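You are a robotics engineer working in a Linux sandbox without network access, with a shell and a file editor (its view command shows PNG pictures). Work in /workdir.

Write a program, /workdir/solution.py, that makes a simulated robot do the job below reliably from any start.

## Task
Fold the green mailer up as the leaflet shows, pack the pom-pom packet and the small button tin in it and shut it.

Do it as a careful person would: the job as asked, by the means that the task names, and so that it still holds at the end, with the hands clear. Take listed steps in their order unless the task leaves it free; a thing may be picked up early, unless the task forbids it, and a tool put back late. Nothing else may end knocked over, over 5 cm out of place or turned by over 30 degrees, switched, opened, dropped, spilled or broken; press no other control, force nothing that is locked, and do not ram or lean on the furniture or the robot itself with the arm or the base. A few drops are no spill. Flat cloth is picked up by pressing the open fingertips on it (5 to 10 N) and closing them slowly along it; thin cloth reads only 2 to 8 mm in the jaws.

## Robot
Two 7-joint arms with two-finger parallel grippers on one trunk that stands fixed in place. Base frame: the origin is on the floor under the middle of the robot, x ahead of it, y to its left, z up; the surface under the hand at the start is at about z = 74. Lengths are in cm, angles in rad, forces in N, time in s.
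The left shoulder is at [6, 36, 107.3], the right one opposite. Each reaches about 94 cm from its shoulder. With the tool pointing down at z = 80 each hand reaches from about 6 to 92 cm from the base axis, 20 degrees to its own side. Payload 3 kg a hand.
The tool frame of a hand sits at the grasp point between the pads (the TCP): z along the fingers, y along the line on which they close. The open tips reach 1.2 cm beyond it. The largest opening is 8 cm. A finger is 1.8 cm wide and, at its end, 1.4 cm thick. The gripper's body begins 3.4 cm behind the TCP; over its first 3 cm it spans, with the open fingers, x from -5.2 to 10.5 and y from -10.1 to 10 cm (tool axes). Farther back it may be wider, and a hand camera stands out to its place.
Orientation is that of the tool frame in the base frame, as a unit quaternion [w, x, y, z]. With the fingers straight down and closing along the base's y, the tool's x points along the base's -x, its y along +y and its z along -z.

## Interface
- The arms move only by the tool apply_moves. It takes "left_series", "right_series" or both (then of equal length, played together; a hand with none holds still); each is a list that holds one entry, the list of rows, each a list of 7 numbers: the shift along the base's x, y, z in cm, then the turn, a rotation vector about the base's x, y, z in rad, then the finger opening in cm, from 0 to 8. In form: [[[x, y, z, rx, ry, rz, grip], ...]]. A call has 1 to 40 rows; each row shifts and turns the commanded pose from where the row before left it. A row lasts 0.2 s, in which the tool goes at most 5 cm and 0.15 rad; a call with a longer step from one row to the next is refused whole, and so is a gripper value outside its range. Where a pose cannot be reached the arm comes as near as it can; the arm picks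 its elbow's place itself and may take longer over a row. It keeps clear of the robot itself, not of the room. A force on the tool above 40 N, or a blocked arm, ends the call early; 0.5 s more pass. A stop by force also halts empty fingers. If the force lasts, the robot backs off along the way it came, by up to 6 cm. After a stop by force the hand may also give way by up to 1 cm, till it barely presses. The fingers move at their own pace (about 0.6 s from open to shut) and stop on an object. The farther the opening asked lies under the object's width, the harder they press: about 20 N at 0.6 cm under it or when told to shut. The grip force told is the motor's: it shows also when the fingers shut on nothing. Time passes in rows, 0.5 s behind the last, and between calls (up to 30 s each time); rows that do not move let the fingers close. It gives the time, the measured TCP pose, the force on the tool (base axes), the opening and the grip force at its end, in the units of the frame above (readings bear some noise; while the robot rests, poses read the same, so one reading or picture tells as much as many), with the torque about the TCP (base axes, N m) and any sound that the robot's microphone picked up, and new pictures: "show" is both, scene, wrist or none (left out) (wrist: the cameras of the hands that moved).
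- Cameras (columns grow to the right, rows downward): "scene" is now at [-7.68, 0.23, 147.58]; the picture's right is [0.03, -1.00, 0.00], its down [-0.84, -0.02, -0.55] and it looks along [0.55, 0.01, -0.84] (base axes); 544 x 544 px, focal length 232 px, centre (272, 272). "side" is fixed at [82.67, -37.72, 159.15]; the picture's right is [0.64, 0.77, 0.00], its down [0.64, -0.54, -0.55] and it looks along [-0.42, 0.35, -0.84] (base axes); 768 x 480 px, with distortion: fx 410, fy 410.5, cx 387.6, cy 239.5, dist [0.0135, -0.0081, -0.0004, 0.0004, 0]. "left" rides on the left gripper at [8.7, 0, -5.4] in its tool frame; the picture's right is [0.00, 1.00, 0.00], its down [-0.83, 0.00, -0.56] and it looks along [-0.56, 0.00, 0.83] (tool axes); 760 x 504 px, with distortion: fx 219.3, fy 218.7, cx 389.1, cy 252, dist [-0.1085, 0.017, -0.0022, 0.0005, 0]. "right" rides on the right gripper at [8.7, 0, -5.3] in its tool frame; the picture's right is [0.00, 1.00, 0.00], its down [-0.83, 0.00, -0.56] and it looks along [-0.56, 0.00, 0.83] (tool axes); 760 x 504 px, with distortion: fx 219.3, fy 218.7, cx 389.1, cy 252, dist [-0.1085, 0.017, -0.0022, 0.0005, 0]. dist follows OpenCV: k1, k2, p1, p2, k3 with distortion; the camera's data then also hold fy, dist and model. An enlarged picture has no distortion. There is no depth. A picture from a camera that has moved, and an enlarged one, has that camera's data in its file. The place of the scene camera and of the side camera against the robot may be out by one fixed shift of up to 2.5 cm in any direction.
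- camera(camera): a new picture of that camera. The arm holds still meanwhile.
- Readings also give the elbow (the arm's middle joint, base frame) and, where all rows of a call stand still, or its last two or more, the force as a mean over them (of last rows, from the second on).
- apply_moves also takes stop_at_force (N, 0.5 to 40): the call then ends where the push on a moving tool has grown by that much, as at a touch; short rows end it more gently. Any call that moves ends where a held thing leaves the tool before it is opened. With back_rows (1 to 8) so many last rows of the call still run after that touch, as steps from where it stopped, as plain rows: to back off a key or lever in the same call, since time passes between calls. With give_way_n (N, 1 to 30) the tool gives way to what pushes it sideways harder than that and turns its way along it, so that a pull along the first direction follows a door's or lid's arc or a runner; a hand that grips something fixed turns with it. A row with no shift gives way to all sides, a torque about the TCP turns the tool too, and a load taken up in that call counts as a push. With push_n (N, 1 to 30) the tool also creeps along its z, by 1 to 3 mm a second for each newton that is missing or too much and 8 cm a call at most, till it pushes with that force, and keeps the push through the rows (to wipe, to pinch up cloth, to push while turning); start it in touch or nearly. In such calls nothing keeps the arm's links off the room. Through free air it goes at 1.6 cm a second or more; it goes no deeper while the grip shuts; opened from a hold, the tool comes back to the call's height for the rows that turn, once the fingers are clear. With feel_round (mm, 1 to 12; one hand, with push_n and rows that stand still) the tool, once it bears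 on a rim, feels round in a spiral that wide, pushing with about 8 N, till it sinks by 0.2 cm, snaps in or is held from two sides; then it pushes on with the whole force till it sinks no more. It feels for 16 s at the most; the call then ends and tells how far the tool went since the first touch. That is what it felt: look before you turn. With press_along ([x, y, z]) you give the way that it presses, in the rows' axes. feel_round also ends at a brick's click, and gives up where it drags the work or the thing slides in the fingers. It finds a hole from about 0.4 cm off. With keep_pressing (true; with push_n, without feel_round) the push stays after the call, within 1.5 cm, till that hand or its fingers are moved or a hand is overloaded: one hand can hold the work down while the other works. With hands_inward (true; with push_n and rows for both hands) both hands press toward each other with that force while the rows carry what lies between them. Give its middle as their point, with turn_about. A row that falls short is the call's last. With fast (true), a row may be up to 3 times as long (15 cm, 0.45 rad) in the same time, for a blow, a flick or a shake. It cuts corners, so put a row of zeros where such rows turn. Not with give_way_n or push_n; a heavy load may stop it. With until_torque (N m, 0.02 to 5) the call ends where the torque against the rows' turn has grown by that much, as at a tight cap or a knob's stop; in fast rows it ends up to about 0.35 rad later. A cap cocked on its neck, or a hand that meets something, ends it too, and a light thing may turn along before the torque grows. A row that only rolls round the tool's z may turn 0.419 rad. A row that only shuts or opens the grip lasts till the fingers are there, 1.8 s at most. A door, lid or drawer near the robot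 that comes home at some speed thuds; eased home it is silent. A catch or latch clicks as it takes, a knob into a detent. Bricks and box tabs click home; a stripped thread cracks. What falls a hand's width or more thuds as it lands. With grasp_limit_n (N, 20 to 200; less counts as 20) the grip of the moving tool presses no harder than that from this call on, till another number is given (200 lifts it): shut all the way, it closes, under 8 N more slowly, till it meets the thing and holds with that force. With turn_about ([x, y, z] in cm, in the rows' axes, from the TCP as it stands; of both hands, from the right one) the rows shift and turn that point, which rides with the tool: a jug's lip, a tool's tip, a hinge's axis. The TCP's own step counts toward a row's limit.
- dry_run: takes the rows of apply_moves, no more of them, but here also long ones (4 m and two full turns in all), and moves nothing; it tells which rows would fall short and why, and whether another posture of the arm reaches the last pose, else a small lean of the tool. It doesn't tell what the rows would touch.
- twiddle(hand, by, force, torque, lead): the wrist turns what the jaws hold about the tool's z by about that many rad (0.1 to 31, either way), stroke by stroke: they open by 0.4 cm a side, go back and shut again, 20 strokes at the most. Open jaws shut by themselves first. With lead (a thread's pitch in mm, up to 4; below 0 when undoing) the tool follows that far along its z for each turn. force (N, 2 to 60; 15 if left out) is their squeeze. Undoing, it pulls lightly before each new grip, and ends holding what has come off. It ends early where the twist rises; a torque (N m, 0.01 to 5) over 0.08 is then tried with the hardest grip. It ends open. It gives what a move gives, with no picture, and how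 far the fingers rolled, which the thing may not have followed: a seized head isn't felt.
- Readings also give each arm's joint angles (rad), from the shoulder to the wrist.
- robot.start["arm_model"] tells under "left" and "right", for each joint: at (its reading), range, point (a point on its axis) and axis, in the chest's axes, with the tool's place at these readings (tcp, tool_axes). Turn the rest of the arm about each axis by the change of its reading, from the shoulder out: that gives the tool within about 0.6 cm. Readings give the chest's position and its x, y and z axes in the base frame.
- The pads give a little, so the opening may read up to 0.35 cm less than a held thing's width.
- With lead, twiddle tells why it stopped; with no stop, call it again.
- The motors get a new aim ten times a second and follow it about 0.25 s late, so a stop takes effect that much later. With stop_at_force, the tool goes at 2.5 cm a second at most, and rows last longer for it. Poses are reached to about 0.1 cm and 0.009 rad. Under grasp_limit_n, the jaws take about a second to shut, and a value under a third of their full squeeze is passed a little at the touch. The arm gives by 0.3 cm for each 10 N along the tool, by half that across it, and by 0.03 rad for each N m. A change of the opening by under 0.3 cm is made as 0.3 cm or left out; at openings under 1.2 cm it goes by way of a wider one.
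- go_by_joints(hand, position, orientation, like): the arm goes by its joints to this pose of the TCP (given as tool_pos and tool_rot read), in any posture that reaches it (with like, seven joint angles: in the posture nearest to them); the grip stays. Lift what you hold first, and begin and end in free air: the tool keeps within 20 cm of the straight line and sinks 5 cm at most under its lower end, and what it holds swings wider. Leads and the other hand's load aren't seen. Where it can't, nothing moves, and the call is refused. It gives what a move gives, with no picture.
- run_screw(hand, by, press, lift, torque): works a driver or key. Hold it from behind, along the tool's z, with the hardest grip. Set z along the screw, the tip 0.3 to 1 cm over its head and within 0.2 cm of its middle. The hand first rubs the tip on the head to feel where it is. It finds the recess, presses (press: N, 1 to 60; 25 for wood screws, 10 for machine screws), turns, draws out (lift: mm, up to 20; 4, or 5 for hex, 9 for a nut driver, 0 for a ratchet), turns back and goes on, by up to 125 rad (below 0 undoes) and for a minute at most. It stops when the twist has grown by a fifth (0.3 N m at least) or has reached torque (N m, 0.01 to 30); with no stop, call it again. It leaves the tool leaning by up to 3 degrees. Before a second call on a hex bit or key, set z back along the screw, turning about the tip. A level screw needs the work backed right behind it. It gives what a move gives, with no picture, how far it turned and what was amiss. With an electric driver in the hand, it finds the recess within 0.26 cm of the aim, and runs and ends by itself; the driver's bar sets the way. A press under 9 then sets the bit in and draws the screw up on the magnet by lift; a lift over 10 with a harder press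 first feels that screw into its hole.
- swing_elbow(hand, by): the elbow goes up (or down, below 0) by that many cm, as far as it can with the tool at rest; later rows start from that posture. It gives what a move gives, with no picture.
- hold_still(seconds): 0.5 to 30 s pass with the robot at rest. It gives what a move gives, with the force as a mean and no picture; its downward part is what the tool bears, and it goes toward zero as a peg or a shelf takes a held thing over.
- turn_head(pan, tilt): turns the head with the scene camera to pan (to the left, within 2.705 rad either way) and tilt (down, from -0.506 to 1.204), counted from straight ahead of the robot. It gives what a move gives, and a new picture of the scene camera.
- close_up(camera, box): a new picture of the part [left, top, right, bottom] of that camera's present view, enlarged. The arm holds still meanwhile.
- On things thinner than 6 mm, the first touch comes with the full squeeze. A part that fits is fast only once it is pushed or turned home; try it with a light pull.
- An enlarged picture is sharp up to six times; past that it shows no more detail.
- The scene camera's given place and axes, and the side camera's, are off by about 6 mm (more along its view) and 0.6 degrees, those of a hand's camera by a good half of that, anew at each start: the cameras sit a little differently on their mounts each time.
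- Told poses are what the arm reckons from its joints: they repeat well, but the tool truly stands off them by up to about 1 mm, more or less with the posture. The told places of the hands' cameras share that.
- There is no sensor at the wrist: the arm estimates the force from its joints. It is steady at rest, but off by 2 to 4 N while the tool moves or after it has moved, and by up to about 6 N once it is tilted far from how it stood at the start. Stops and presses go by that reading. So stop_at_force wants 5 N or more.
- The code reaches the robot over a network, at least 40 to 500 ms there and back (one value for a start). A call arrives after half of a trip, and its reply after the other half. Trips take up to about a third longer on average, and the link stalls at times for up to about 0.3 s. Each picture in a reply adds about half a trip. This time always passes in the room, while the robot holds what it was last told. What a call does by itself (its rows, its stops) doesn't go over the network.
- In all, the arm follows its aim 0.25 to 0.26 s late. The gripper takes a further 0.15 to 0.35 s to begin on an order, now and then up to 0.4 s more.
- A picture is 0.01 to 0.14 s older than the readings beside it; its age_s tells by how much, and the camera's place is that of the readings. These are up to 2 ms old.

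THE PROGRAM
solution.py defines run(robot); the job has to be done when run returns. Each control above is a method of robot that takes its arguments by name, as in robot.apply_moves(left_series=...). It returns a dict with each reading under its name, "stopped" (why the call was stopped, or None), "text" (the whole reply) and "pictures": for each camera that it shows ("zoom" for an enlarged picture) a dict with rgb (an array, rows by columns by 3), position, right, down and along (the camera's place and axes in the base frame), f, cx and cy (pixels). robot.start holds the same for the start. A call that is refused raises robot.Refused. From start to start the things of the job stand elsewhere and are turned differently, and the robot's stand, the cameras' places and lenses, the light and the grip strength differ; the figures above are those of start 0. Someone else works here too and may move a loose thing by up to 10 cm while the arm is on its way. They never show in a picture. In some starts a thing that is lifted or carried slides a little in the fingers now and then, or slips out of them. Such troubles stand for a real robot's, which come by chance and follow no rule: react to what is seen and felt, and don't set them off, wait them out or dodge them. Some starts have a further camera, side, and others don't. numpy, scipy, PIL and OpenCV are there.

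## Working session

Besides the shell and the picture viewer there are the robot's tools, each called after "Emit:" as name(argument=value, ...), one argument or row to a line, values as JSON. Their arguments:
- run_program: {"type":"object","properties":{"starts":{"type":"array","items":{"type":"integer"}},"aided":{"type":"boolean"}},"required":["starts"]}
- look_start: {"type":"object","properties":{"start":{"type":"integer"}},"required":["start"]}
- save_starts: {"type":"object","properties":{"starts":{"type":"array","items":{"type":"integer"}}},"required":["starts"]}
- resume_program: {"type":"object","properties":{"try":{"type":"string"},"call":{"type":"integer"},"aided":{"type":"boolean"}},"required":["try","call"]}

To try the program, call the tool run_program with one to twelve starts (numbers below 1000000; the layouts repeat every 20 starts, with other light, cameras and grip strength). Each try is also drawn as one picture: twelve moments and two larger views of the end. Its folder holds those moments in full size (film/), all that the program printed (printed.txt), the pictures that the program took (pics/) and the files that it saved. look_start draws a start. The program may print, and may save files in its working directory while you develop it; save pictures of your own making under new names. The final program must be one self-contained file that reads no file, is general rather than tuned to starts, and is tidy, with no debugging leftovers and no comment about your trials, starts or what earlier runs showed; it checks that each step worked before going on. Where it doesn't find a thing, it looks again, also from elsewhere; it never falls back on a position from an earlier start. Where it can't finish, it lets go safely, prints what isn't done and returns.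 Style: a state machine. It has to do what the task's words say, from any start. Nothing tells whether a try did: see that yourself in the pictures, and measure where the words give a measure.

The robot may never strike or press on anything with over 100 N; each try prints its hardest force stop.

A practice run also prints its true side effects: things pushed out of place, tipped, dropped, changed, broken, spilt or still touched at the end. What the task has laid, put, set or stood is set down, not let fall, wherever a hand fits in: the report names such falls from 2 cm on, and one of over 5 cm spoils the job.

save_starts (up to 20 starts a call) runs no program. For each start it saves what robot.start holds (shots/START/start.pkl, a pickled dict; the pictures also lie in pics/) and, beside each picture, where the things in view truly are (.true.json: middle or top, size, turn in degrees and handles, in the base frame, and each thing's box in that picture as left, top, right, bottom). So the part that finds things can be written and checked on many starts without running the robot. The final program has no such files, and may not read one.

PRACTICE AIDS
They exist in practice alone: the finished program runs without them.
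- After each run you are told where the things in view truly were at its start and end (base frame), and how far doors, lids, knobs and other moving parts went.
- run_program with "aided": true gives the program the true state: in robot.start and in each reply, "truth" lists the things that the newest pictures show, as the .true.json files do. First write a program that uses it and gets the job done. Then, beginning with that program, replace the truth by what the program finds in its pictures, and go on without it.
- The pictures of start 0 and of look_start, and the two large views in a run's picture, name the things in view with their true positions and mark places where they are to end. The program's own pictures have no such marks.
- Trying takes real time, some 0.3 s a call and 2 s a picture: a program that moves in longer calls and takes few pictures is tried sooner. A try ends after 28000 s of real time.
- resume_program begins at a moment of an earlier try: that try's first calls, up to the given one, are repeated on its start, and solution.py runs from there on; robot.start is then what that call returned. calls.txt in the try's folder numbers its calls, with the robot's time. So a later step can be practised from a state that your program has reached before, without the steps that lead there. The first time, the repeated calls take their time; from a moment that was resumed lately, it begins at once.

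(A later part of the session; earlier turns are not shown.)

```bash
cd /workdir; cat src/4_strokes.py src/6_cell.py
```

```text
# ---------------------------------------------------------------- holds and strokes

DOWN = lean(0, 0, 180)
UPRIGHT = (0, 10, 10, 135, 0, 30, -20)  # the arm's posture for a hand that points down
GRASP_SLANT, GRASP_HEIGHT = 12, 1.1
Leg = namedtuple("Leg", "poses speed spin dwell newtons", defaults=(3.0, 0.14, 0, None))  # so many newtons end it
Stroke = namedtuple("Stroke", "like legs")  # the arm's posture, and the legs to play in it
Hold = namedtuple("Hold", "like pose way newtons wall", defaults=(0, CARD))  # a press, or a pinch on a wall

ON_BASE = Hold((40, 35, 0, 120, 25, 58, 20), tip_at((3.2, 4, 0.8), lean(0, 38, 180), 8), (2, 0, 8), 24)
ON_BACK = Hold((-10, 50, 35, 108, 10, 50, 42), tip_at((10, 7, 0.8), lean(40, 38, 210), 0), (5, 1, 9), 16)
ON_SIDE = Hold((-20, 30, 30, 141, -30, 12, -55), tip_at((0, 20.3, 0.45), lean(90, 10, 90), 8), (0, 2, 9), 15)
ON_RIM = Hold((0, 25, 15, 130, 90, 80, 15), tip_at((0, 9, 6.6), lean(90, 85, -90), 8, (-0.9, 0, 1)), (0, 5, 4), 16)
HANDLE = Hold((-15, 10, 40, 140, 0, 30, -70), tip_at((-WALL_X, 3, 4.6), lean(90, 0, 90), 4), (0, 0, 19))
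LEVER = HANDLE._replace(pose=tip_at((-WALL_X, 7, 4.6), lean(90, 15, 90), 4))
FRONT_PINCH = Hold((-15, -1, 28, 147, 59, 42, -126), tip_at((-WALL_X, 5.9, 5.2), lean(90, 36, 90), 4), (-0.5, 5, 9))
SIDE_PINCH = Hold((0, 15, 35, 150, -130, 50, -26), tip_at((-1.7, 9, 5.3), lean(180, 55, 0), 3.5), (-5, 0, 7), wall=0.95)


def item_grasp(x, y, z, slant=GRASP_SLANT):
    """The fingertips at a place, the hand leaning clear of the upright lid."""
    return tip_at((x, y, z), lean(180, slant, 180), tip=(0, 0, 1))


def front_wall_stroke():
    """Catch the overhanging edge on the fingers' slant, then carry the wall well past upright."""
    def by_slant(angle):
        c, s = cos_sin(angle)
        return tip_at((-WALL_X - 6.02 * c, 4, 6.02 * s), lean(180, 28, 0), 0, (0.9, 0, 0.1))

    def by_tip(angle):
        c, s = cos_sin(angle)
        R = lean(180, np.interp(angle, (60, 90, 145), (28, 15, 30)), 0)
        return tip_at((-WALL_X - 5.1 * c - 0.15 * s, 4, 0.15 + 5.1 * s - 0.15 * c), R, 0, (0.8, 0, 1.15))

    start = by_slant(0)
    return Stroke((20, 28, 38, 149, -104, 40, -26), [
        Leg([start.shifted(12, 0, 16), start.shifted(-1.5, 0, 8), start.shifted(-1.5, 0, 3)]),
        Leg([start.shifted(-1.3, 0, -0.4)], 1.0),
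        Leg([start.shifted(-0.5, 0, -0.4), *map(by_slant, range(0, 31, 5))], 0.25),
        Leg([*map(by_tip, (*range(30, 151, 10), 155))], 0.6, dwell=6),
        Leg([*map(by_tip, range(150, 59, -10)), by_tip(60).shifted(-1, 0, 5)], 1.0)])


def lever_pose(angle):
    """The pinch on the front wall, with the base lifted about the back wall's crease."""
    c, s = cos_sin(angle)
    R, foot = turn((0, 1, 0), 0.4 * angle), vec(-WALL_X, 0, 0)
    return Pose(vec(WALL_X - 2 * WALL_X * c, 0, 2 * WALL_X * s) + R @ (LEVER.pose.p - foot), R @ LEVER.pose.R, None)


def back_wall_stroke(rest):
    """Get under the raised end of the lid, sweep it over and slide down to press the wall itself."""
    def behind(angle, radius, slant):
        c, s = cos_sin(angle)
        R, out = lean(0, slant, 180), vec(s, 0, -c)
        tip = min(vec((0.9, 0, 1), (0.7, 0, 1.2), (-0.9, 0, 1), (-0.7, 0, 1.2)), key=lambda corner: R @ corner @ out)
        return tip_at(vec(WALL_X + radius * c, 0, 0.15 + radius * s) + 0.15 * out, R, 0, tip)

    rise = [behind(a, np.interp(a, (rest, 55, 100), (22.6, 22.1, 21)), np.interp(a, (20, 100), (-10, 18)))
            for a in np.linspace(rest - 3, 100, 14)]
    over = [behind(*key) for key in ((120, 21, 25), (128, 17, 33), (135, 12, 33), (142, 8, 30),
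                                     (147, 5.8, 25), (152, 5.7, 21), (158, 5.7, 17))]
    start, end = behind(rest - 5, 24.8, -10), behind(78, 21, 13)
    return Stroke((20, 45, 18, 80, -20, 55, 32), [
        Leg([start.shifted(-6, 8, 12), start.shifted(z=7), start]),
        Leg(rise + over[:4], 1.1),
        Leg(over[4:], 0.4, dwell=6),
        Leg([*over[-2::-1], rise[-1], end, end.shifted(z=5), end.shifted(-2, 20, 5)], 1.5)])


def flap_pusher(hinge, angle, toward, slant, camera, grip, radius, height):
    """Open jaws astride an upright flap, the outer pad bearing on it as it swings to the front."""
    c, s = cos_sin(angle)
    R, along, inward = lean(toward, slant, camera), vec(-s, c, 0), vec(-c, -s, 0)
    y = -np.sign(R[:, 1] @ inward) * grip / 2
    pose = tip_at(vec(*hinge, height) + radius * along, R, grip, (0, y, 1.2))
    pad = pose.p + vec(*[(x, y, z) for x in (-0.9, 0.9) for z in (0, 1.2)]) @ R.T
    return pose.shifted(*-inward * (((pad - vec(*hinge, 0)) @ inward).max() + CARD / 2))


def back_ear_stroke():
    way = [flap_pusher((WALL_X, 8.99), *key) for key in (
        (0, 88, 28, 92, 8, 4.5, 1.4), (15, 90, 28, 96, 7.8, 4.5, 1.4), (30, 94, 28, 106, 6.8, 4.5, 1.7),
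        (50, 102, 25, 130, 5.4, 4.5, 2.8), (70, 120, 17, 156, 4.4, 4.5, 3.6), (90, 180, 13, 174, 3.4, 4.5, 3.8),
        (110, 200, 15, 180, 3, 4.5, 4), (130, 200, 16, 180, 3, 4.4, 4.1), (150, 195, 17, 180, 3, 4.3, 4.2),
        (165, 190, 17, 180, 3, 4.2, 4.2), (175, 190, 17, 180, 3, 4.2, 4.2))]
    loose = way[5].opened(4)
    return Stroke((-5, 22, 18, 131, 50, 34, -122), [
        Leg([way[0].shifted(2.5, 6, 3), way[0].shifted(2.5)]),
        Leg(way[:9], 0.5, 0.08),
        Leg(way[9:], 0.4, dwell=5),
        Leg([*way[9:5:-1], loose, loose.shifted(-1, 1, 6)], 1.2)])


def front_ear_stroke():
    def pushing(angle):
        c, s = cos_sin(angle)
        radius, height = np.interp(angle, (-20, 40), (4.4, 4.1)), np.interp(angle, (30, 145), (2.3, 3.5))
        point = vec(-WALL_X, 8.99, height) + radius * vec(s, c, 0) - CARD / 2 * vec(c, -s, 0)
        return tip_at(point, lean(90, 38, 180), 8, (np.interp(angle, (85, 95), (-0.8, 0.8)), 4, 1.2))

    way = [*map(pushing, (*range(-20, 121, 20), 135, 145))]
    return Stroke((10, 10, 10, 140, 80, 30, -50), [
        Leg([way[0].shifted(-2, 2, 6), way[0].shifted(-2, 0, 0.3), way[0]], 2.0),
        Leg(way[:3], 0.5, 0.1),
        Leg(way[3:], 0.7, 0.1, dwell=5),
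        Leg([*way[8:4:-1], way[5].shifted(0, 2, 6)], 1.2)])


def back_wall_nudge():
    """Tip the back wall in by its lid and let it come back slowly, so that it stays upright."""
    def at(x, y, z):
        return tip_at((x, y, z), DOWN, 0)

    return Stroke(UPRIGHT, [
        Leg([at(4, 20, 27), at(15.5, 4, 27), at(15.5, 4, 20)]),
        Leg([at(10, 4, 21), at(3.3, 4, 21.3)], 0.8, dwell=2),
        Leg([at(9, 4, 21.3), at(11, 4, 27)], 0.5),
        Leg([at(2, 20, 27)])])


def side_hook(x, y, z, slant=33):
    return tip_at((x, y, z), lean(90, slant, 180), 8, (0, 4, 1.2))


def side_arc(angle):
    """The outer pad under the end of the side's panels, which stand at an angle."""
    (c, s), slant = cos_sin(angle), np.interp(angle, (30, 90), (33, 15))
    lean_c, lean_s = cos_sin(slant)
    y = SIDE_Y + 13.2 * c + 0.15 * s - 1.5 * lean_s + np.interp(angle, (50, 90), (0, 0.3))
    return side_hook(np.interp(angle, (15, 60), (-4.2, -2)), y, 0.15 + 13.2 * s - 1.5 * lean_c, slant)


def inner_pad(y, z, grip, slant=19):
    """The jaws across a side, with the tip of the inner pad at a place."""
    c, s = cos_sin(slant)
    x = np.interp(z, (5, 10), (-1.8, -3))
    return Pose(vec(x, y + grip / 2, z + 1.2 * c + 0.7 * s), lean(180, slant, 180), grip)


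def astride(angle):
    """One pad on the outer wall, the other on the inner panel, which points down by an angle."""
    c, s = cos_sin(angle)
    inner, outer = 8.64 - 4.05 * c - 0.15 * s, np.interp(angle, (10, 50), (10.2, 9.5))
    pose = inner_pad(inner, 6.55 - 4.05 * s + 0.15 * c, outer - inner, np.interp(angle, (10, 50), (19, 4)))
    return Leg([pose], 0.25)


def roll_stroke():
    """Stand the side up and roll its inner panel over the ears, ending with the jaws astride both."""
    def standing(angle):
        c, s = cos_sin(angle)
        return inner_pad(SIDE_Y + 13.2 * c + 0.15 * s + 1.45, 13.2 * s - 2, 5.4)

    def rolling(angle):
        (c, s), (half_c, half_s) = cos_sin(angle), cos_sin(angle / 2)
        radius = np.interp(angle, (0, 90), (4.7, 5.4))
        y, z = SIDE_Y - 0.68 * half_s - radius * s + 0.15 * c, 6.46 + 0.68 * half_c + radius * c + 0.15 * s
        return inner_pad(y + 1.45, z, 5.4)

    return Stroke((15, -12, -4, 152, -12, 21, 21), [
        Leg([standing(38).shifted(z=8), standing(38)], 2.0),
        Leg([*map(standing, range(38, 91, 4))], 0.8),
        Leg([*map(rolling, range(10, 91, 10))], 0.6),
        *map(astride, (10, 25, 40, 50, 60, 70))])


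def gathering_stroke():
    """Get astride a side again that was rolled in and has sprung open."""
    def outer_pad(y, z, slant, grip):
        return tip_at((-1.8, y, z), lean(90, slant, 180), grip, (0, grip / 2, 1.2))

    start = outer_pad(16, 4, 33, 8)
    return Stroke((-25, 25, 45, 135, 75, 40, -55), [
        Leg([start.shifted(z=8), start], 2.0),
        *[Leg([outer_pad(*key)], 0.4, 0.06) for key in ((9.8, 4.4, 33, 8), (9.7, 4.2, 22, 7), (9.7, 4, 10, 5.5))],
        *map(astride, (40, 50, 60, 70))])


def side_jaws(y, z, grip, roll=0):
    """The jaws astride a side wall, rolled so that the top of the hand leans outward."""
    return Pose(vec(-1.8, y, z), turn((1, 0, 0), -roll) @ lean(180, 4, 180), grip)


def squeeze_stroke(gap):
    """Slacken the jaws, then close them while they rock, which walks the tabs over the floor."""
    return Stroke(None, [Leg([side_jaws(9.47 - gap / 2, 3.75, gap + 0.5, -4)], 0.2),
                         Leg([side_jaws(9, 3.9, 0.75, 4)], 0.1, 0.025)])


def seating_stroke():
    """Press the top of the side wall with the palm."""
    return Stroke(None, [Leg([side_jaws(9, 3.8, 0.9)], 0.1), Leg([side_jaws(9, 2.9, 0.9)], 0.06, newtons=24),
                         Leg([side_jaws(9, 3.8, 0.9)], 0.2)])


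def wing_stroke():
    """Like a back ear, but higher and ahead of the hinge, as the lid gives way to the push."""
    way = [flap_pusher((5.3 - 2.2 * cos_sin(key[0])[0] * min(1, (key[0] + 5) / 20), 8.2), *key, 4, 11.5) for key in (
        (-5, 88, 28, 92, 8), (15, 90, 28, 96, 7.8), (30, 94, 28, 106, 6.8), (50, 102, 25, 130, 5.4),
        (70, 120, 19, 156, 4.4), (90, 180, 18, 174, 3.4), (110, 195, 20, 180, 3), (130, 195, 20, 180, 3),
        (145, 190, 20, 180, 3), (155, 190, 20, 180, 3))]
    loose = way[5].opened(4.5)
    return Stroke((-10, 18, 33, 135, 41, 26, -104), [
        Leg([way[0].shifted(2.5, 8, 3), way[0].shifted(2.5)]),
        Leg(way, 0.5, 0.08, dwell=5),
        Leg(way[-2:4:-1], 1.2),
        Leg([loose, loose.shifted(-3, 1, 8)])])


def lid_end(lid, y):
    """The flap's crease, with the lid leaning forward by an angle from upright."""
    c, s = cos_sin(lid)
    return LID_HINGE + vec(-LID_LENGTH * s, y, LID_LENGTH * c)


def flap_stroke(rest):
    """Pinch the tuck flap and kink it against the lid, which bends back meanwhile."""
    def along_flap(lid, flap, grip=None, radius=4.6):
        c, s = cos_sin(flap)
        return Pose(lid_end(lid, 3.5) + radius * vec(-s, 0, c), lean(180, flap, 90), grip)

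    start = along_flap(rest, rest, 4)
    return Stroke((-10, 24, 46, 112, -21, 53, -44), [
        Leg([start.shifted(0, 16, 8), start.shifted(z=6), start], 2.0),
        Leg([start.opened(1.2)]), Leg([start.opened(0)]),
        Leg([along_flap(*key) for key in ((-12, 15), (-25, 30), (-35, 45), (-45, 60))], 0.5, 0.08, dwell=5),
        Leg([along_flap(-30, 45), along_flap(-20, 40)], 0.7),
        Leg([along_flap(-20, 40, 4)]), Leg([along_flap(-20, 40, 4, 10)])])


def closing_stroke():
    """Take lid and flap between the fingertips, steer the flap in behind the front wall and press home."""
    def jaws(front, slant, grip):
        c, s = cos_sin(slant)
        return tip_at(front + vec(c, 0, s) * grip / 2, lean(180, slant, 90), grip)

    def on_flap(lid, flap, slant, slack=0.0):
        c, s = cos_sin(lid + flap)
        front = lid_end(lid, 3) + 4.2 * vec(-s, 0, c) + 0.15 * vec(c, 0, s)
        (c, s), across = cos_sin(lid), cos_sin(lid - slant)[0]
        return jaws(front, slant, min(8, (0.15 - (front - lid_end(lid, 3)) @ vec(c, 0, s)) / across + slack))

    def on_lid(lid, x, z):
        (c, s), front = cos_sin(lid), vec(x, 3, z)
        return jaws(front, np.degrees(np.arcsin((0.15 - (front - LID_HINGE) @ vec(c, 0, s)) / 6)) - 90 + lid, 6)

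    steer = [on_flap(*key) for key in (
        (-20, 70, -15, 3.6), (-18, 90, -15, 3.6), (-17, 104, -15, 3.6), (-17, 104, -15, 2.4), (-17, 104, -15, 1.2),
        (-15, 105, -15), (0, 109, -13), (15, 109, -5), (30, 109, 5), (45, 109, 14), (55, 109, 17), (60, 108, 18))]
    home = [on_lid(*key) for key in (
        (66, -4.8, 7.1), (72, -4.9, 7.1), (78, -5.1, 7.1), (84, -5.6, 7.3), (89, -6, 7.3), (96, -6, 7.3))]
    return Stroke((-10, 24, 46, 112, -21, 53, -44), [
        Leg([steer[0].shifted(0, 16, 7), steer[0].shifted(z=5), steer[0].shifted(z=1)], 2.0),
        *[Leg([pose], 0.5, 0.08) for pose in steer],
        *[Leg([pose], 0.3, 0.05) for pose in home[:-1]],
        Leg(home[-1:], 0.1, 0.02, dwell=6, newtons=12),
        Leg([home[-1].shifted(z=1)], 0.3), Leg([home[-1].shifted(z=10)])])

# ---------------------------------------------------------------- looking and holding

class Workplace:
    """What is known of the table and the mailer, and the ways to look at it and to hold it."""

    def __init__(self, robot):
        self.robot, self.arms = robot, Arms(robot)
        self.table = Table(z=74.0, edge=None, far=None)
        self.mailer = self.scene = None
        self.mounts = {"scene": None, "left": None, "right": None}
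        self.gains = {camera: colour_gains(picture["rgb"]) for camera, picture in robot.start["pictures"].items()}
        self.holds = {LEFT: None, RIGHT: None}

    def balanced(self, camera, picture):
        """The picture without its camera's colour cast."""
        if self.gains.get(camera) is None:
            self.gains[camera] = colour_gains(picture["rgb"])
        gains = self.gains[camera]
        return picture if gains is None else {**picture, "rgb": np.minimum(picture["rgb"] * gains, 255 * gains.min())}

    def view(self, camera):
        self.arms.wait(0.5)
        return View(self.balanced(camera, self.robot.camera(camera=camera)["pictures"][camera]), self.mounts[camera])

    def zoom(self, point, reach):
        """The head's enlarged view of what lies within reach of a point."""
        scene = View(self.scene, self.mounts["scene"])
        half = min(reach / scene.pixel_size(point), min(scene.centre))
        u, v = np.clip(scene.project(point), half, vec(*scene.rgb.shape[1::-1]) - half)
        reply = self.robot.close_up(camera="scene", box=[int(u - half), int(v - half), int(u + half), int(v + half)])
        return View(self.balanced("scene", reply["pictures"]["zoom"]), self.mounts["scene"])

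    def look(self, *creases, expected=None):
        """Find the mailer again, and how far the given creases are folded."""
        guess = expected or self.mailer
        for reach, yaws in ((32, None), (45, range(-30, 31, 5)), (60, range(-60, 61, 5))):
            view = self.zoom(guess.world((5, 0, 4)), reach)
            start = guess if yaws is None else match_coarsely(view, guess, guess.yaw + np.array(yaws))
            found, share = fit_mailer(view, start, creases)
            if share > 0.72 and found.off(guess) < 24:
                self.mailer = found
                return view
        raise Trouble("the mailer isn't seen as it should look")

    def check_folds(self, folds):
        """Look whether creases have stayed at about the angles that they should keep."""
        self.look(*folds, expected=self.mailer.folded(folds))
        for name, angle in folds.items():
            if angle > 0 and self.mailer.folds[name] < 0.7 * angle:
                raise Trouble(f"the {name} panel hasn't stayed folded")

    def in_place(self):
        """Whether what the hands leave to be seen of the mailer agrees with where it was."""
        view = self.zoom(self.mailer.world((5, 0, 4)), 32)
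        return find_edges(view, self.mailer, 0.6 / view.pixel_size(self.mailer.world(CENTRE)))[3] > 0.55

    def ready(self, side, R, like, grip=None):
        """Stand by at that side of the table, with the hand so turned and the arm in a posture."""
        pose, now = Pose(vec(48, 27 * side, self.table.z + 38) + 14 * R[:, 2], R, grip), self.arms.aim[side]
        if np.linalg.norm(pose.p - now.p) > 0.5 or np.linalg.norm(rotvec(R @ now.R.T)) > 0.03:
            self.arms.swing(side, pose, like)
        if grip is not None and grip != now.grip:
            self.arms.open(side, grip)

    def rest(self, side, grip=None):
        self.ready(side, DOWN, UPRIGHT, grip)

    def move(self, side, *path, **options):
        """Move through poses that are given for the left hand in the mailer's frame."""
        return self.arms.move(side, *(self.mailer.pose(side, pose) for pose in path), **options)

    def play(self, side, stroke):
        if stroke.like:
            first = self.mailer.pose(side, stroke.legs[0].poses[0])
            self.rest(side)
            self.ready(side, first.R, stroke.like, first.grip)
        for leg in stroke.legs:
            move = self.arms.move if len(leg.poses) > 1 else self.arms.work_to
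            limit = {"stop_at_force": leg.newtons} if leg.newtons else {}
            move(side, *(self.mailer.pose(side, pose) for pose in leg.poses), speed=leg.speed, spin=leg.spin, **limit)
            if leg.dwell:
                self.arms.wait(leg.dwell)

    def hold(self, side, hold):
        """Take a hold on the mailer, unless the hand has it already."""
        if self.holds[side] is hold:
            return
        self.let_go(side)
        self.play(side, Stroke(hold.like, [Leg([hold.pose.shifted(*hold.way).shifted(z=3)])]))
        if not self.in_place():
            raise Trouble("the mailer has moved")
        self.holds[side] = hold
        if hold.newtons:
            self.move(side, hold.pose.shifted(*hold.way), hold.pose.shifted(z=2))
            self.arms.press(side, self.mailer.pose(side, hold.pose), hold.newtons)
            return
        sag = 0 if hold is SIDE_PINCH else -0.45
        self.move(side, hold.pose.shifted(*hold.way).shifted(sag), hold.pose.shifted(sag), speed=2)
        self.move(side, hold.pose.shifted(sag / 3).opened(hold.wall + 0.9))
        self.move(side, hold.pose.opened(0), grasp_limit_n=200)
        self.check_pinch(side, hold.wall)

    def check_pinch(self, side, thickness):
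        if abs(self.arms.read(side, "opening") - thickness) > 0.1 + 0.15 * thickness:
            raise Trouble("the fingers haven't got the card")

    def let_go(self, side):
        hold, self.holds[side] = self.holds[side], None
        if hold is None:
            return
        if hold.newtons:
            self.arms.move(side, self.arms.pose(side).shifted(z=0.6).opened(None), speed=0.4)
        else:
            self.arms.open(side, 3)
        way = self.mailer.R @ (vec(*hold.way) * (1, side, 1))
        self.arms.move(side, self.arms.aim[side].shifted(*way))
        self.rest(side)

    def let_go_all(self):
        for side in HAND:
            self.let_go(side)

    def back_out(self, side):
        """Slacken the fingers and draw the hand out, then up and toward its own side."""
        now = self.arms.pose(side)
        if now.p[2] < self.table.z + 23:
            self.arms.open(side, min(now.grip + 1.5, 8))
            clear = self.arms.aim[side].shifted(*(vec(0, 0, 6) if now.R[2, 2] < -0.9 else -6 * now.R[:, 2]))
            self.arms.work_to(side, clear, speed=0.6)
        now = self.arms.aim[side]
        out, up = side * max(20 - side * now.p[1], 0), max(self.table.z + 24 - now.p[2], 0)
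        self.arms.move(side, now.shifted(0, out / 2, up), now.shifted(0, out, up), speed=2)

    def drag(self, side, x, y):
        """Slide the mailer by its front wall to a place, square to the robot.

        The fingers leave it squarer than the head can see it, which puts that camera right.
        """
        self.hold(side, HANDLE)
        start = self.mailer
        way = [replace(start, x=a, y=b, yaw=yaw) for a, b, yaw in np.linspace((start.x, start.y, start.yaw), (x, y, 0), 9)]
        grasp = HANDLE.pose.opened(None)
        self.arms.move(side, *(place.pose(side, grasp).shifted(z=0.2) for place in way), way[-1].pose(side, grasp),
                       speed=1.5, spin=0.08)
        loose = () if "right top" in start.folds else ("back", "front")
        view = self.look(*loose, expected=way[-1])
        square = replace(self.mailer, x=x + 0.1, yaw=0.0)
        if self.mailer.off(square) > 1.5 or abs(square.y - y) > 2.5:
            raise Trouble("the mailer didn't come along with the hand")
        self.mailer = square
        self.mounts["scene"] = fit_edges([view.picture], square, (), view.mount, HEAD_MOUNT, move=False)[1]
```

```bash
cd /workdir; cat src/2_vision.py src/5_pushing.py; cat dev/harness.py
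```

```text
# ---------------------------------------------------------------- pictures

HEAD_MOUNT, HAND_MOUNT = vec(2, 2, 2, 0.7, 0.7, 0.7), vec(0.35, 0.35, 1, 0.35, 0.35, 0.35)  # how far off they may sit
CARD_TINT = vec(0.66, 1, 0.725)  # the card's red, green and blue in white light


class View:
    """A picture with its camera, put right by a shift (cm) and a turn (degrees) in its own axes."""

    def __init__(self, picture, mount=None):
        self.picture, self.mount = picture, mount
        self.rgb = np.asarray(picture["rgb"])
        self.eye = vec(*picture["position"])
        self.axes = np.array([picture["right"], picture["down"], picture["along"]], float)
        if mount is not None:
            self.eye = self.eye + mount[:3] @ self.axes
            self.axes = Rotation.from_rotvec(np.radians(mount[3:])).as_matrix().T @ self.axes
        self.focal = vec(picture["f"], picture.get("fy", picture["f"]))
        self.centre = vec(picture["cx"], picture["cy"]) - 0.5

    def project(self, points):
        local = (np.asarray(points, float) - self.eye) @ self.axes.T
        x, y = np.moveaxis(local[..., :2] / np.maximum(local[..., 2:], 1e-3), -1, 0)
        if self.picture.get("dist") is not None:
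            k1, k2, p1, p2, k3 = self.picture["dist"]
            r2 = np.minimum(x * x + y * y, 8)
            k = 1 + r2 * (k1 + r2 * (k2 + r2 * k3))
            x, y = x * k + 2 * p1 * x * y + p2 * (r2 + 2 * x * x), y * k + p1 * (r2 + 2 * y * y) + 2 * p2 * x * y
        return np.stack([x, y], -1) * self.focal + self.centre

    def pixel_size(self, point):
        return np.linalg.norm(point - self.eye) / self.focal[0]

    def smooth(self):
        return cv2.GaussianBlur(self.rgb.astype(np.float32), (0, 0), 0.7)


def sample(image, pixels):
    pixels = np.clip(pixels, -9999, 9999).astype(np.float32)
    return cv2.remap(image, pixels[..., 0], pixels[..., 1], cv2.INTER_LINEAR)


def colour_gains(rgb):
    """The gains that undo a camera's colour cast, if its picture shows enough of the card; else None."""
    smooth = cv2.blur(np.float32(rgb), (5, 5))
    r, g, b = np.moveaxis(smooth, -1, 0)
    card = (g * g > 1.6 * r * b) & (g > r) & (g > b) & (g > 30)
    return CARD_TINT / np.median(smooth[card] / g[card, None], 0) if card.mean() > 0.012 else None


def is_green(rgb):
    r, g, b = np.moveaxis(rgb, -1, 0)
    return (g > 1.2 * r + 3) & (g > 1.08 * b + 2)


def is_wood(rgb):
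    r, g, b = np.moveaxis(rgb, -1, 0)
    return (r > 1.3 * b + 8) & (r > g)


def is_red(rgb):
    r, g, b = np.moveaxis(rgb, -1, 0)
    return (r > 1.45 * g + 8) & (g - b < 0.28 * (r - g))


def is_blue(rgb):
    r, g, b = np.moveaxis(rgb, -1, 0)
    return (b > 1.2 * r + 8) & (b > 1.1 * g + 2)


def disc(radius):
    size = 2 * max(1, int(round(radius))) + 1
    return cv2.getStructuringElement(cv2.MORPH_ELLIPSE, (size, size))


def fill(shape, polygons):
    mask = np.zeros(shape, np.uint8)
    for polygon in polygons:
        cv2.fillPoly(mask, [np.int32(np.round(np.clip(polygon, -9999, 9999) * 16))], 1, shift=4)
    return mask


class Chart:
    """A grid over the table; its rows run along x and its columns along y."""

    def __init__(self, step, x=(12, 110), y=(-70, 70)):
        self.step, self.origin = step, vec(x[0], y[0])
        self.x, self.y = np.meshgrid(np.arange(*x, step), np.arange(*y, step), indexing="ij")

    def of(self, view, z, image=None):
        """What a view shows on the level z, as from straight above."""
        points = np.stack([self.x, self.y, np.full_like(self.x, z)], -1)
        return sample(view.smooth() if image is None else image, view.project(points))

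    def cells(self, points):
        return ((np.asarray(points)[..., :2] - self.origin) / self.step)[..., ::-1]

    def place(self, cell):
        return vec(*cell)[::-1] * self.step + self.origin


# ---------------------------------------------------------------- finding the mailer

def silhouette(view, mailer):
    return fill(view.rgb.shape[:2], [view.project(PANELS[name].corners @ R.T + t)
                                     for name, (R, t) in mailer.faces(view.eye).items()])


def match_coarsely(view, mailer, yaws):
    """The mailer moved to where its silhouette, cast on the table, covers the green best."""
    chart = Chart(0.6, (-15, 150), (-90, 90))
    score = chart.of(view, mailer.z + CARD, np.where(is_green(view.smooth()), 1, -1).astype(np.float32))
    best = (-np.inf, mailer)
    for yaw in yaws:
        guess = replace(mailer, yaw=yaw)
        shadows = []
        for name, (R, t) in guess.placements().items():
            rays = PANELS[name].corners @ R.T + t - view.eye
            shadows.append(chart.cells(view.eye + rays * (mailer.z + CARD - view.eye[2]) / rays[:, 2:]))
        low, high = np.floor(np.vstack(shadows).min(0)), np.vstack(shadows).max(0)
        stencil = fill(np.int32(high - low + 2)[::-1], [s - low for s in shadows]).astype(np.float32)
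        _, value, _, cell = cv2.minMaxLoc(cv2.matchTemplate(score, stencil, cv2.TM_CCORR))
        if value > best[0]:
            dy, dx = (vec(*cell) - low) * chart.step
            best = value, replace(guess, x=guess.x + dx, y=guess.y + dy)
    return best[1]


def scan_creases(view, mailer, creases):
    """Set each crease to the angle at which the model covers the green and meets its cut edges best."""
    smooth, size = view.smooth(), view.pixel_size(mailer.world(CENTRE))
    green = is_green(smooth).astype(np.uint8)
    worth = np.where(green, 1, np.where(is_wood(smooth), -1, -0.3)) * size ** 2
    flutes = cv2.GaussianBlur(np.float32(cv2.morphologyEx(green, cv2.MORPH_CLOSE, disc(0.35 / size)) > green),
                              (0, 0), 0.2 / size)

    def score(guess):
        points, normals = (np.vstack(part) for part in zip(*(
            (RIMS[name][0] @ R.T + t, RIMS[name][1] @ R.T) for name, (R, t) in guess.placements().items())))
        facing = ((view.eye - points) * normals).sum(1) > 0
        return (worth * silhouette(view, guess)).sum() + 2 * sample(flutes, view.project(points[None]))[0] @ facing

    for name in creases:
        expected = mailer.folds.get(name, 0)
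        best = max(range(-42, 100, 3), key=lambda angle: score(mailer.folded({name: angle})) - 0.02 * abs(angle - expected))
        mailer = mailer.folded({name: best})
    return mailer


def rim_pixels(view, mailer, chosen):
    faces = mailer.faces(view.eye)
    return view.project(np.vstack([RIMS[name][0][which] @ faces[name][0].T + faces[name][1]
                                   for name, which in chosen.items()]))


def find_edges(view, mailer, reach):
    """Pair the points of the model's silhouette with the nearest end of the green.

    Gives the points chosen on each panel, the pixels found, the directions searched and the
    share of the silhouette that was found, of as much as nothing hides.
    """
    covered, smooth = silhouette(view, mailer).astype(np.float32), view.smooth()
    steps = np.arange(-reach - 2.5, reach + 2.6, 0.5)
    green, greenness = is_green(smooth).astype(np.float32), smooth[..., 1] - smooth[..., 0]
    size = vec(*covered.shape[::-1])
    chosen, found, ways, total = {}, [], [], 0
    for name, (R, t) in mailer.faces(view.eye).items():
        points, normals = RIMS[name]
        pixels = view.project(points @ R.T + t)
        along = view.project((points + 0.2 * np.cross(normals, (0, 0, 1))) @ R.T + t) - pixels
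        outward = view.project((points + 0.2 * normals) @ R.T + t) - pixels
        way = along[:, ::-1] * (1, -1) / (np.linalg.norm(along, axis=1, keepdims=True) + 1e-9)
        way *= np.where((way * outward).sum(1, keepdims=True) < 0, -1, 1)
        beyond = pixels[:, None] + way[:, None] * vec(1.6, 3, 5)[:, None]
        outer = (sample(covered, beyond).max(1) < 0.5) & ((pixels > 8) & (pixels < size - 8)).all(1)
        line = pixels[:, None] + way[:, None] * steps[:, None]
        inside = sample(green, line) > 0.5
        ends = inside[:, :-9] & inside[:, 2:-7] & inside[:, 4:-5] & ~inside[:, 5:-4] & ~inside[:, 7:-2]
        nearest = np.where(ends, abs(steps[4:-5]), np.inf).argmin(1)
        good = outer & ends.any(1)
        window = nearest[:, None] + np.arange(9)
        drop = np.take_along_axis(np.maximum(-np.diff(sample(greenness, line)), 0), window, 1) + 1e-6
        offset = (drop * (steps[window] + 0.25)).sum(1) / drop.sum(1)
        open_to_view = inside[:, -1] | is_wood(sample(smooth, line[:, :1])[:, 0])
        chosen[name], total = good, total + (good | outer & open_to_view).sum()
        found.append((pixels + way * offset[:, None])[good])
        ways.append(way[good])
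    found = np.vstack(found)
    return chosen, found, np.vstack(ways), len(found) / max(total, 1)


def fit_edges(pictures, mailer, creases=(), mount=None, loose_mount=None, move=True):
    """Fit the mailer's place, some of its creases and, if it is loose, the camera's mount.

    Gives the mailer, the mount and the share of the silhouette that lies on an edge.
    """
    mount = np.zeros(6) if mount is None else mount
    spread = np.r_[np.full(3, 20 if move else 1e-3), np.full(len(creases), 4.0),
                   np.full(6, 1e-3) if loose_mount is None else loose_mount]
    free = spread > 0.01
    belief = np.r_[np.full(3, 0.5), np.full(len(creases), 1.0), np.full(6, 3.0)][free]

    def unpack(values):
        change = np.zeros(len(spread))
        change[free] = values * spread[free]
        folds = {name: mailer.folds.get(name, 0) + d for name, d in zip(creases, change[3:])}
        moved = replace(mailer, x=mailer.x + change[0], y=mailer.y + change[1], yaw=wrap(mailer.yaw + change[2]))
        return moved.folded(folds), mount + change[-6:]

    def misses(values, pairs, usual):
        guess, shift = unpack(values)
        gaps = np.concatenate([((rim_pixels(View(picture, shift), guess, chosen) - found) * ways).sum(1)
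                               for picture, (chosen, found, ways, _) in zip(pictures, pairs)])
        return np.r_[np.sign(gaps) * usual * np.sqrt(np.log1p((gaps / usual) ** 2)), belief * values]

    values = np.zeros(free.sum())
    for reach in (1.6, 0.9, 0.5, 0.35):
        guess, shift = unpack(values)
        views = [View(picture, shift) for picture in pictures]
        pairs = [find_edges(view, guess, max(2, reach / view.pixel_size(guess.world((0, 0, 0))))) for view in views]
        if min(len(pair[1]) for pair in pairs) < 30:
            return guess, shift, 0.0
        values = least_squares(misses, values, args=(pairs, 0.4 + reach), x_scale="jac", max_nfev=12).x
    return (*unpack(values), min(pair[3] for pair in pairs))


def fit_mailer(view, mailer, creases):
    """The mailer's place and the angles of some creases, and how well they fit."""
    for _ in range(2 if creases else 1):
        mailer, _, share = fit_edges([view.picture], scan_creases(view, mailer, creases), creases, view.mount)
    return mailer, share


# ---------------------------------------------------------------- the table and the things to pack

Item = namedtuple("Item", "name side colour outline band width spot")
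PACKET = Item("pom-pom packet", LEFT, is_red, vec((4.25, 2.4), (-4.25, 2.4), (-4.25, -2.4), (4.25, -2.4)),
              band=(0.5, 2.1), width=4.8, spot=(-0.3, 2.9))
TIN = Item("button tin", RIGHT, is_blue, 2.7 * vec(*map(cos_sin, range(0, 360, 15))),
           band=(1.8, 2.3), width=5.3, spot=(-1.2, -3.2))


def woodiness(chart, view, mailer):
    """How like the table round the mailer each cell is, from 0 to about 1; NaN on the mailer."""
    top = chart.of(view, mailer.z)
    card = cv2.dilate(chart.of(view, mailer.z, silhouette(view, mailer)), disc(1 / chart.step))
    ring = cv2.dilate(card, disc(4 / chart.step)) > card
    light = top.sum(-1)
    usual_light = np.percentile(light[ring], 70)
    warmth = (top[..., 0] - top[..., 2]) / np.maximum(light, usual_light / 1.5)
    return np.where(card, np.nan, warmth / np.percentile(warmth[ring], 65))


def find_table_edge(view, mailer):
    """The x of the table's near edge, from a view that looks toward the robot; or None."""
    x, y, _ = mailer.world(CENTRE)
    chart = Chart(0.1, (14, x + 2), (y - 32, y + 32))
    profile = np.nanmedian(woodiness(chart, view, mailer), 1)
    off = np.flatnonzero(profile < 0.55)
    return float(chart.x[off[-1], 0]) if len(off) and off[-1] < len(profile) - 30 else None


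def find_far_limit(view, mailer, edge):
    """The x up to which the middle of the table is free."""
    chart = Chart(0.5, (edge + 2, edge + 60), (-26, 26))
    taken = (woodiness(chart, view, mailer) < 0.55).astype(np.uint8)
    taken = cv2.morphologyEx(taken, cv2.MORPH_OPEN, np.ones((3, 25), np.uint8))
    return float(chart.x[(taken > 0) & (chart.x > edge + 25)].min(initial=edge + 60))


def item_silhouette(view, item, place):
    corners = [place.world(np.c_[item.outline, np.full(len(item.outline), z)]) for z in item.band]
    return cv2.convexHull(view.project(np.vstack(corners)).astype(np.float32))[:, 0]


def find_item(view, item, level, edge, near=None):
    """Where the item lies flat on a level: the patch of its colour that fits its shape, or None."""
    chart = Chart(0.25, (edge - 2, edge + 48), (-58, 58))
    coloured = item.colour(view.smooth()).astype(np.uint8)
    count, patches, stats, centres = cv2.connectedComponentsWithStats(
        cv2.morphologyEx(chart.of(view, level + item.band[1], coloured), cv2.MORPH_CLOSE, disc(5)))
    area = cv2.contourArea(np.float32(item.outline)) / chart.step ** 2
    fits = []
    for patch in range(1, count):
        if not 0.3 < stats[patch, cv2.CC_STAT_AREA] / area < 2.5:
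            continue
        guess = Frame(*chart.place(centres[patch]), level, 0.0)
        if near is None or np.hypot(guess.x - near.x, guess.y - near.y) < 3:
            cells = np.argwhere(patches == patch) * chart.step + chart.origin
            pixels = view.project(np.c_[cells, np.full(len(cells), level + item.band[1])])
            fits.append(fit_item(view, item, guess, cv2.convexHull(pixels.astype(np.float32))[:, 0]))
    overlap, place = max(fits, key=lambda fit: fit[0], default=(0, None))
    return place if overlap > 0.6 else None


def fit_item(view, item, guess, hull):
    def mismatch(values):
        model = item_silhouette(view, item, Frame(values[0], values[1], guess.z, 20 * values[2]))
        common = cv2.intersectConvexConvex(model, hull)[0]
        return -common / (cv2.contourArea(model) + cv2.contourArea(hull) - common)

    start = min((vec(guess.x, guess.y, yaw / 20) for yaw in range(-90, 90, 10)), key=mismatch)
    best = minimize(mismatch, start, method="Nelder-Mead",
                    options={"initial_simplex": start + np.r_[np.zeros((1, 3)), np.eye(3) / 2], "xatol": 0.01})
    return -best.fun, Frame(best.x[0], best.x[1], guess.z, (20 * best.x[2] + 90) % 180 - 90)

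# ---------------------------------------------------------------- pushing the flat blank

Table = namedtuple("Table", "z edge far")
Push = namedtuple("Push", "track normal result")
GYRATION = 14.3  # how far from its centre the blank's friction acts
FINGERS = 1.45  # half the width of the shut fingertips
SHOULDERS = 6 + 36j, 6 - 36j


def flat(points):
    """Places on the table as complex numbers."""
    return np.asarray(points)[..., 0] + 1j * np.asarray(points)[..., 1]


def straight_edges():
    """Where a fingertip fits against the blank's outline: places from its centre, and inward normals."""
    outlines = [np.float32(panel.corners[:, :2]) for panel in PANELS.values()]

    def on_card(z):
        return any(cv2.pointPolygonTest(outline, (z.real, z.imag), False) >= 0 for outline in outlines)

    rim = [(p, n) for points, normals in RIMS.values() for p, n in zip(flat(points), flat(normals))]
    fit = [(p, n) for p, n in rim if all(on_card(p + n * complex(-0.2, aside)) for aside in (-1.6, 1.6))
           and not any(on_card(p + n * complex(out, aside)) for out in (0.4, 2, 4.5) for aside in (-2, 0, 2))]
    places, normals = np.array(fit[::3]).T
    return places - flat(CENTRE), -normals


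class PushPlanner:
    """Searches for pushes of one finger that bring the blank square to the table's near edge.

    A push in a fixed direction of the blank moves it along an arc. States are the place of the
    blank's centre and its heading, both as complex numbers.
    """

    def __init__(self, table, things, caution):
        self.table, self.things, self.caution = table, things, caution
        places, normals = straight_edges()
        place, normal, skew, length = np.broadcast_arrays(
            places[:, None, None], normals[:, None, None], np.radians([-9, 0, 9])[:, None], vec(1.5, 3, 5, 8, 12, 17))
        force = normal * np.exp(1j * skew)
        rate = (np.conj(place) * force).imag / GYRATION ** 2 + 1e-9
        travel = length / abs(force + 1j * rate * place)
        keep = abs(rate * travel) < np.radians(48)
        self.place, self.normal, self.length = place[keep], normal[keep], length[keep]
        self.pivot, self.angle = (1j * force / rate)[keep], (rate * travel)[keep]
        corners = np.vstack([panel.corners for panel in PANELS.values()])
        self.hull = flat(cv2.convexHull(np.float32(corners[:, :2]))[:, 0]) - flat(CENTRE)

    def distance(self, centre, heading):
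        """How far a state is from those in which the front wall overhangs."""
        base, yaw = centre - flat(CENTRE) * heading, abs(np.angle(heading))
        ahead = np.maximum(abs(base.real - self.table.edge - 8.6) - 0.6, 0)
        return np.sqrt(ahead ** 2 + np.maximum(abs(base.imag) - 4, 0) ** 2 + (GYRATION * np.maximum(yaw - 0.1, 0)) ** 2)

    def trespass(self, centre, heading):
        """By how much the blank comes too near the edge, the back of the table or other things."""
        hull = centre[:, None] + heading[:, None] * self.hull
        worst = np.maximum.reduce([self.table.edge + 7 - centre.real, hull.real.max(1) - self.table.far + 2,
                                   abs(hull.imag).max(1) - 40])
        for thing in self.things:
            worst = np.maximum(worst, 6.5 - abs(hull - thing).min(1))
        return np.maximum(worst, 0)

    def carried(self, points, share):
        return self.pivot + (points - self.pivot) * np.exp(1j * self.angle * share)

    def successors(self, centre, heading, spare):
        """The pushes for which the hand has room, with some to spare, and the states they lead to."""
        finger = self.place - FINGERS * self.normal
        track = centre[:, None] + heading[:, None] * np.array(
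            [finger - self.normal, self.carried(finger, 0.5), self.carried(finger, 1)])[:, None]
        room = np.minimum.reduce([track.real - self.table.edge - 2.5, min(self.table.far - 11.5, 74) - track.real,
                                  33 - abs(track.imag), *(abs(track - shoulder) - 32 for shoulder in SHOULDERS),
                                  *(abs(track - thing) - 7.5 for thing in self.things)])
        state, push = np.nonzero(room.min(0) > spare + self.caution)
        return (state, push, centre[state] + heading[state] * self.carried(0, 1)[push],
                heading[state] * np.exp(1j * self.angle[push]))

    def plan(self, mailer):
        """The first push of the best series, or None if none gains anything."""
        centre, heading = np.array([flat(mailer.world(CENTRE))]), np.exp(1j * np.radians([mailer.yaw]))
        start = centre[0], heading[0]
        first, spent, best = None, np.zeros(1), (4 * self.distance(*start) + 20, None)
        for _ in range(10):
            allowed = self.trespass(centre, heading)
            state, push, centre, heading = self.successors(centre, heading, 0 if first is None else 1.5)
            first, spent = push if first is None else first[state], spent[state] + 5 + 0.3 * self.length[push]
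            left = self.distance(centre, heading)
            order = np.argsort(spent + 2 * left)
            order = order[self.trespass(centre[order], heading[order]) <= allowed[state[order]]]
            cell = np.round(centre[order] / 1.5) + 1000 * np.round(np.angle(heading[order]) / 0.1)
            order = order[np.sort(np.unique(cell, return_index=True)[1])[:300]]
            if not len(order):
                break
            centre, heading, first, spent, left = (a[order] for a in (centre, heading, first, spent, left))
            cost = spent + 4 * left + 6 * (left > 0)
            best = min(best, (cost.min(), first[cost.argmin()]), key=lambda option: option[0])
            if spent.min() + 5 > best[0]:
                break
        return None if best[1] is None else self.describe(best[1], mailer, *start)

    def describe(self, push, mailer, centre, heading):
        finger = self.place - FINGERS * self.normal
        track = [(finger - 1.2 * self.normal)[push]] + [self.carried(finger, s)[push] for s in np.linspace(0, 1, 7)]
        base = centre + heading * self.carried(-flat(CENTRE), 1)[push]
        result = replace(mailer, x=base.real, y=base.imag, yaw=wrap(mailer.yaw + np.degrees(self.angle[push])))
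        normal = np.degrees(np.angle(heading * self.normal[push]) + self.angle[push] / 2)
        return Push([(z.real, z.imag) for z in centre + heading * np.array(track)], normal, result)


# ======================= dev harness (not part of the final program)
import pickle as _pk, base64 as _b64, traceback as _tb, time as _time, builtins as _bi
np.set_printoptions(precision=2, suppress=True, linewidth=200)
_LOG = open('log.txt', 'w')
def print(*a): _LOG.write(' '.join(map(str, a)) + '\n'); _LOG.flush()
_SH = {'left lid wing':'Lw','right lid wing':'Rw','tuck flap':'flap','lid':'lid','back wall':'back','front wall':'front','left back ear':'Lbe','right back ear':'Rbe','left front ear':'Lfe','right front ear':'Rfe','left outer wall':'Lo','right outer wall':'Ro','left wall top':'Lt','right wall top':'Rt','left inner wall':'Li','right inner wall':'Ri'}
class _Proxy:
    def __init__(s, r, n): s._r = r; s.start = r.start; s.Refused = r.Refused; s.n = n; s.T = {}; s.fresh = {}; s.t = 0; s.maxf = 0; s.margin = (999,); s.pics = 0; s.elb = 0
    def __getattr__(s, k):
        def f(**kw):
            if PEEK and k == 'apply_moves': kw['show'] = 'scene'
            o = getattr(s._r, k)(**kw); s.n += 1; s.t = o.get('time_s', s.t)
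            if o.get('truth'): s.fresh = {t['name']: t for t in o['truth']}; s.T.update(s.fresh)
            if o.get('pictures'): s.pic = o['pictures']
            ex = [l for l in o['text'].split('\n') if not l.startswith(('time_s', 'left_', 'right_', 'chest', 'head', 'stops so far', 'hardest press', 'left joints', 'right joints'))]
            if k in ('apply_moves', 'go_by_joints', 'hold_still'):
                if o['stopped'] and 'as was asked' not in o['stopped']: print(f'  #{s.n} STOP', o['stopped'][:110], *([f'{t.name}:{t.lineno}' for t in _tb.extract_stack()[-6:-3]] if 'limit' in o['stopped'] else []))
                elif ex and not o['stopped']: print(f'  #{s.n} NOTE', ' / '.join(ex)[:200])
                for h in ('left', 'right'):
                    q = np.array(o[h + '_joint angles']); lim = np.array(_MODEL[h]['range']); m = np.degrees(np.minimum(q - lim[:, 0], lim[:, 1] - q))
                    s.margin = min(s.margin, (int(m.min()), h[0] + str(m.argmin() + 1)))
                    s.elb = max(s.elb, -o['right_elbow'][1])
                    if h + '_series' in kw: s.maxf = max(s.maxf, np.linalg.norm(o[h + '_contact_force']))
                if VERBOSE: print(f'   #{s.n} {k[:5]}', *[f"{h[0]} {np.array(o[h+'_tool_pos'])} F{np.round(o[h+'_contact_force']).astype(int)} g{o[h+'_opening']} q{str(np.degrees(o[h+'_joint angles']).astype(int).tolist()).replace(' ','')} e{o[h+'_elbow'][1]:.0f}" for h in ('left', 'right') if h + '_series' in kw or kw.get('hand') == h], _angles(s) if PEEK and k == 'apply_moves' else '', 'CLICK' if 'heard: click' in o['text'] else '')
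            return o
        return f
SHIFT = 0; AFTER = lambda job: None; VERBOSE = False; LOOKS = False; STATE = None; PEEK = False; UNTIL = None; SNAP = True; _MODEL = None
def _angles(P, T=None):
    T = dict(T or P.fresh); m = P.T.get('green mailer')
    for k, e, sg in (('back wall', 'back ear', 1), ('front wall', 'front ear', -1)):
        ax = [np.array(T[n]['axis']) * np.sign(T[n]['axis'][2]) for n in ('green mailer left ' + e, 'green mailer right ' + e) if n in T]
        if ax and 'green mailer ' + k not in T and abs(ax[0][2]) > 0.1 and m:
            c, sn = cos_sin(m['yaw'] + 90); T['green mailer ' + k] = {'now': np.degrees(np.arctan2(ax[0][2], sg * (ax[0][0] * c + ax[0][1] * sn)))}
    return ' '.join(f"{k}={T['green mailer '+n]['now']:.0f}" for n, k in _SH.items() if 'green mailer ' + n in T and abs(T['green mailer ' + n]['now']) > 1.5)
def _cmp(job):
    P = job.robot; M = job.mailer; m = P.T.get('green mailer')
    o = f'({M.x:.1f},{M.y:.1f},{M.yaw:.1f})' if M else ''
    if m and M: o += f" err({M.x-m['centre'][0]:.1f},{M.y-m['centre'][1]:.1f},{wrap(M.yaw-m['yaw']-90):.1f})" + (f" tilt{m['tilt']}" if m['tilt'] else '')
    return o
_fit = fit_edges
def fit_edges(*a, **k):
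    o = _fit(*a, **k); fit_edges.share = o[2]; return o
_look = Workplace.look
def _look2(self, *a, **k):
    try: return _look(self, *a, **k)
    finally:
        if LOOKS or fit_edges.share < 0.6: print(f'    #{self.robot.n} look', _cmp(self), find_edges.last, *[f'{c}~{self.mailer.folds.get(c,0):.0f}' for c in a])
        if SNAP and self.robot.T: _SNAPS.append((self.robot.n, self.robot.pic.get('zoom'), self.mounts['scene'], vars(self.mailer), dict(self.robot.fresh), _CUR[0]))
Workplace.look = _look2
_edges = find_edges
def find_edges(*a, **k):
    o = _edges(*a, **k); find_edges.last = f'q{o[3]:.2f} n{len(o[1])}'; return o
_inpl = Workplace.in_place
def _inpl2(self):
    o = _inpl(self)
    if LOOKS or not o: print(f'    #{self.robot.n} in_place', o, find_edges.last, _cmp(self))
    return o
Workplace.in_place = _inpl2
_fm = fit_mailer
def fit_mailer(view, m, c):
    o = _fm(view, m, c)
    if _CUR[0].startswith("shut") and c: print(f'    side view q{o[1]:.2f} ({o[0].x:.1f},{o[0].y:.1f},{o[0].yaw:.1f})', *[f'{k}~{o[0].folds[k]:.0f}' for k in c], f"back {m.folds['back']:.0f}")
    return o
_fib = Job.find_in_box
def _fib2(self, item):
    o = _fib(self, item); t = [t for n, t in self.robot.fresh.items() if item.name.split()[-1] in n]
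    print('   held: in box', o and self.mailer.local((o.x, o.y, 0))[:2], o and round(o.yaw), t and self.mailer.local(t[0]['centre'])); return o
Job.find_in_box = _fib2
_SNAPS = []; _CUR = ['']
_states = Job.states
def _enc(v):
    if isinstance(v, (Frame,)): return ('@', type(v).__name__, vars(v))
    if isinstance(v, Hold): return ('@', 'G', [k for k, g in globals().items() if g is v][0])
    if isinstance(v, (Pose, Table)): return ('@', type(v).__name__, v._asdict())
    if isinstance(v, Counter): return v
    if isinstance(v, dict): return {k: (np.zeros((544, 544, 3), np.uint8) if k == 'rgb' else _enc(x)) for k, x in v.items()}
    return v
def _dec(v):
    if isinstance(v, tuple) and v[:1] == ('@',): return globals()[v[2]] if v[1] == 'G' else globals()[v[1]](**v[2])
    if isinstance(v, Counter): return v
    if isinstance(v, dict): return {k: _dec(x) for k, x in v.items()}
    return v
def _states2(self):
    import zlib
    S = _states(self); out = []
    for i, st in enumerate(S):
        def g(i=i, st=st):
            P = self.robot; name = _CUR[0] = st.name; n0 = P.n; P.maxf = 0; P.elb = 0; P.margin = (999,)
            if i < _FIRST[0]: return
            _FIRST[0] = 0
            d = {k: v for k, v in vars(self).items() if k not in ('robot', 'arms', 'load')}
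            open(f'state_{i}_{n0}.txt', 'w').write(_b64.b64encode(zlib.compress(_pk.dumps((i, n0, _enc(d), _enc(self.arms.aim), _MODEL)))).decode())
            if UNTIL is not None and i > UNTIL: raise SystemExit
            try:
                st.act()
                if st.folds: _check(self, st.folds)
            except Exception as e:
                print('  !!', type(e).__name__, str(e)[:120], *[f'{t.name}:{t.lineno}' for t in _tb.extract_tb(e.__traceback__)[1:]][-4:]); raise
            finally: print(f'{i} [{n0}] {name[:26]} t={P.t:.0f} F{P.maxf:.0f} e{P.elb:.0f} m{P.margin[0]}{"".join(P.margin[1:])}', _cmp(self), _angles(P), *[f'~{self.mailer.folds.get(c, 0):.0f}' for c in st.folds], self.table if i == 0 else '')
        out.append(st._replace(act=g))
    return out
_check = Workplace.check_folds
Workplace.check_folds = lambda self, folds: None
Job.states = _states2
_FIRST = [0]
_init = Job.__init__
def _init2(self, robot):
    global _MODEL
    import zlib
    if STATE:
        i, n, d, aim, _MODEL = _pk.loads(zlib.decompress(_b64.b64decode(STATE))); robot.start['arm_model'] = _MODEL
        _init(self, _Proxy(robot, n)); vars(self).update(_dec(d)); self.arms.aim = _dec(aim); _FIRST[0] = i + SHIFT; AFTER(self)
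    else:
        _MODEL = robot.start['arm_model']; _init(self, _Proxy(robot, 0))
Job.__init__ = _init2
_run = run
def run(robot):
    try: _run(robot)
    except SystemExit: pass
    except Exception: print(_tb.format_exc()[-900:])
    finally:
        if _SNAPS: _pk.dump(_SNAPS, open('snaps.pkl', 'wb'))
```

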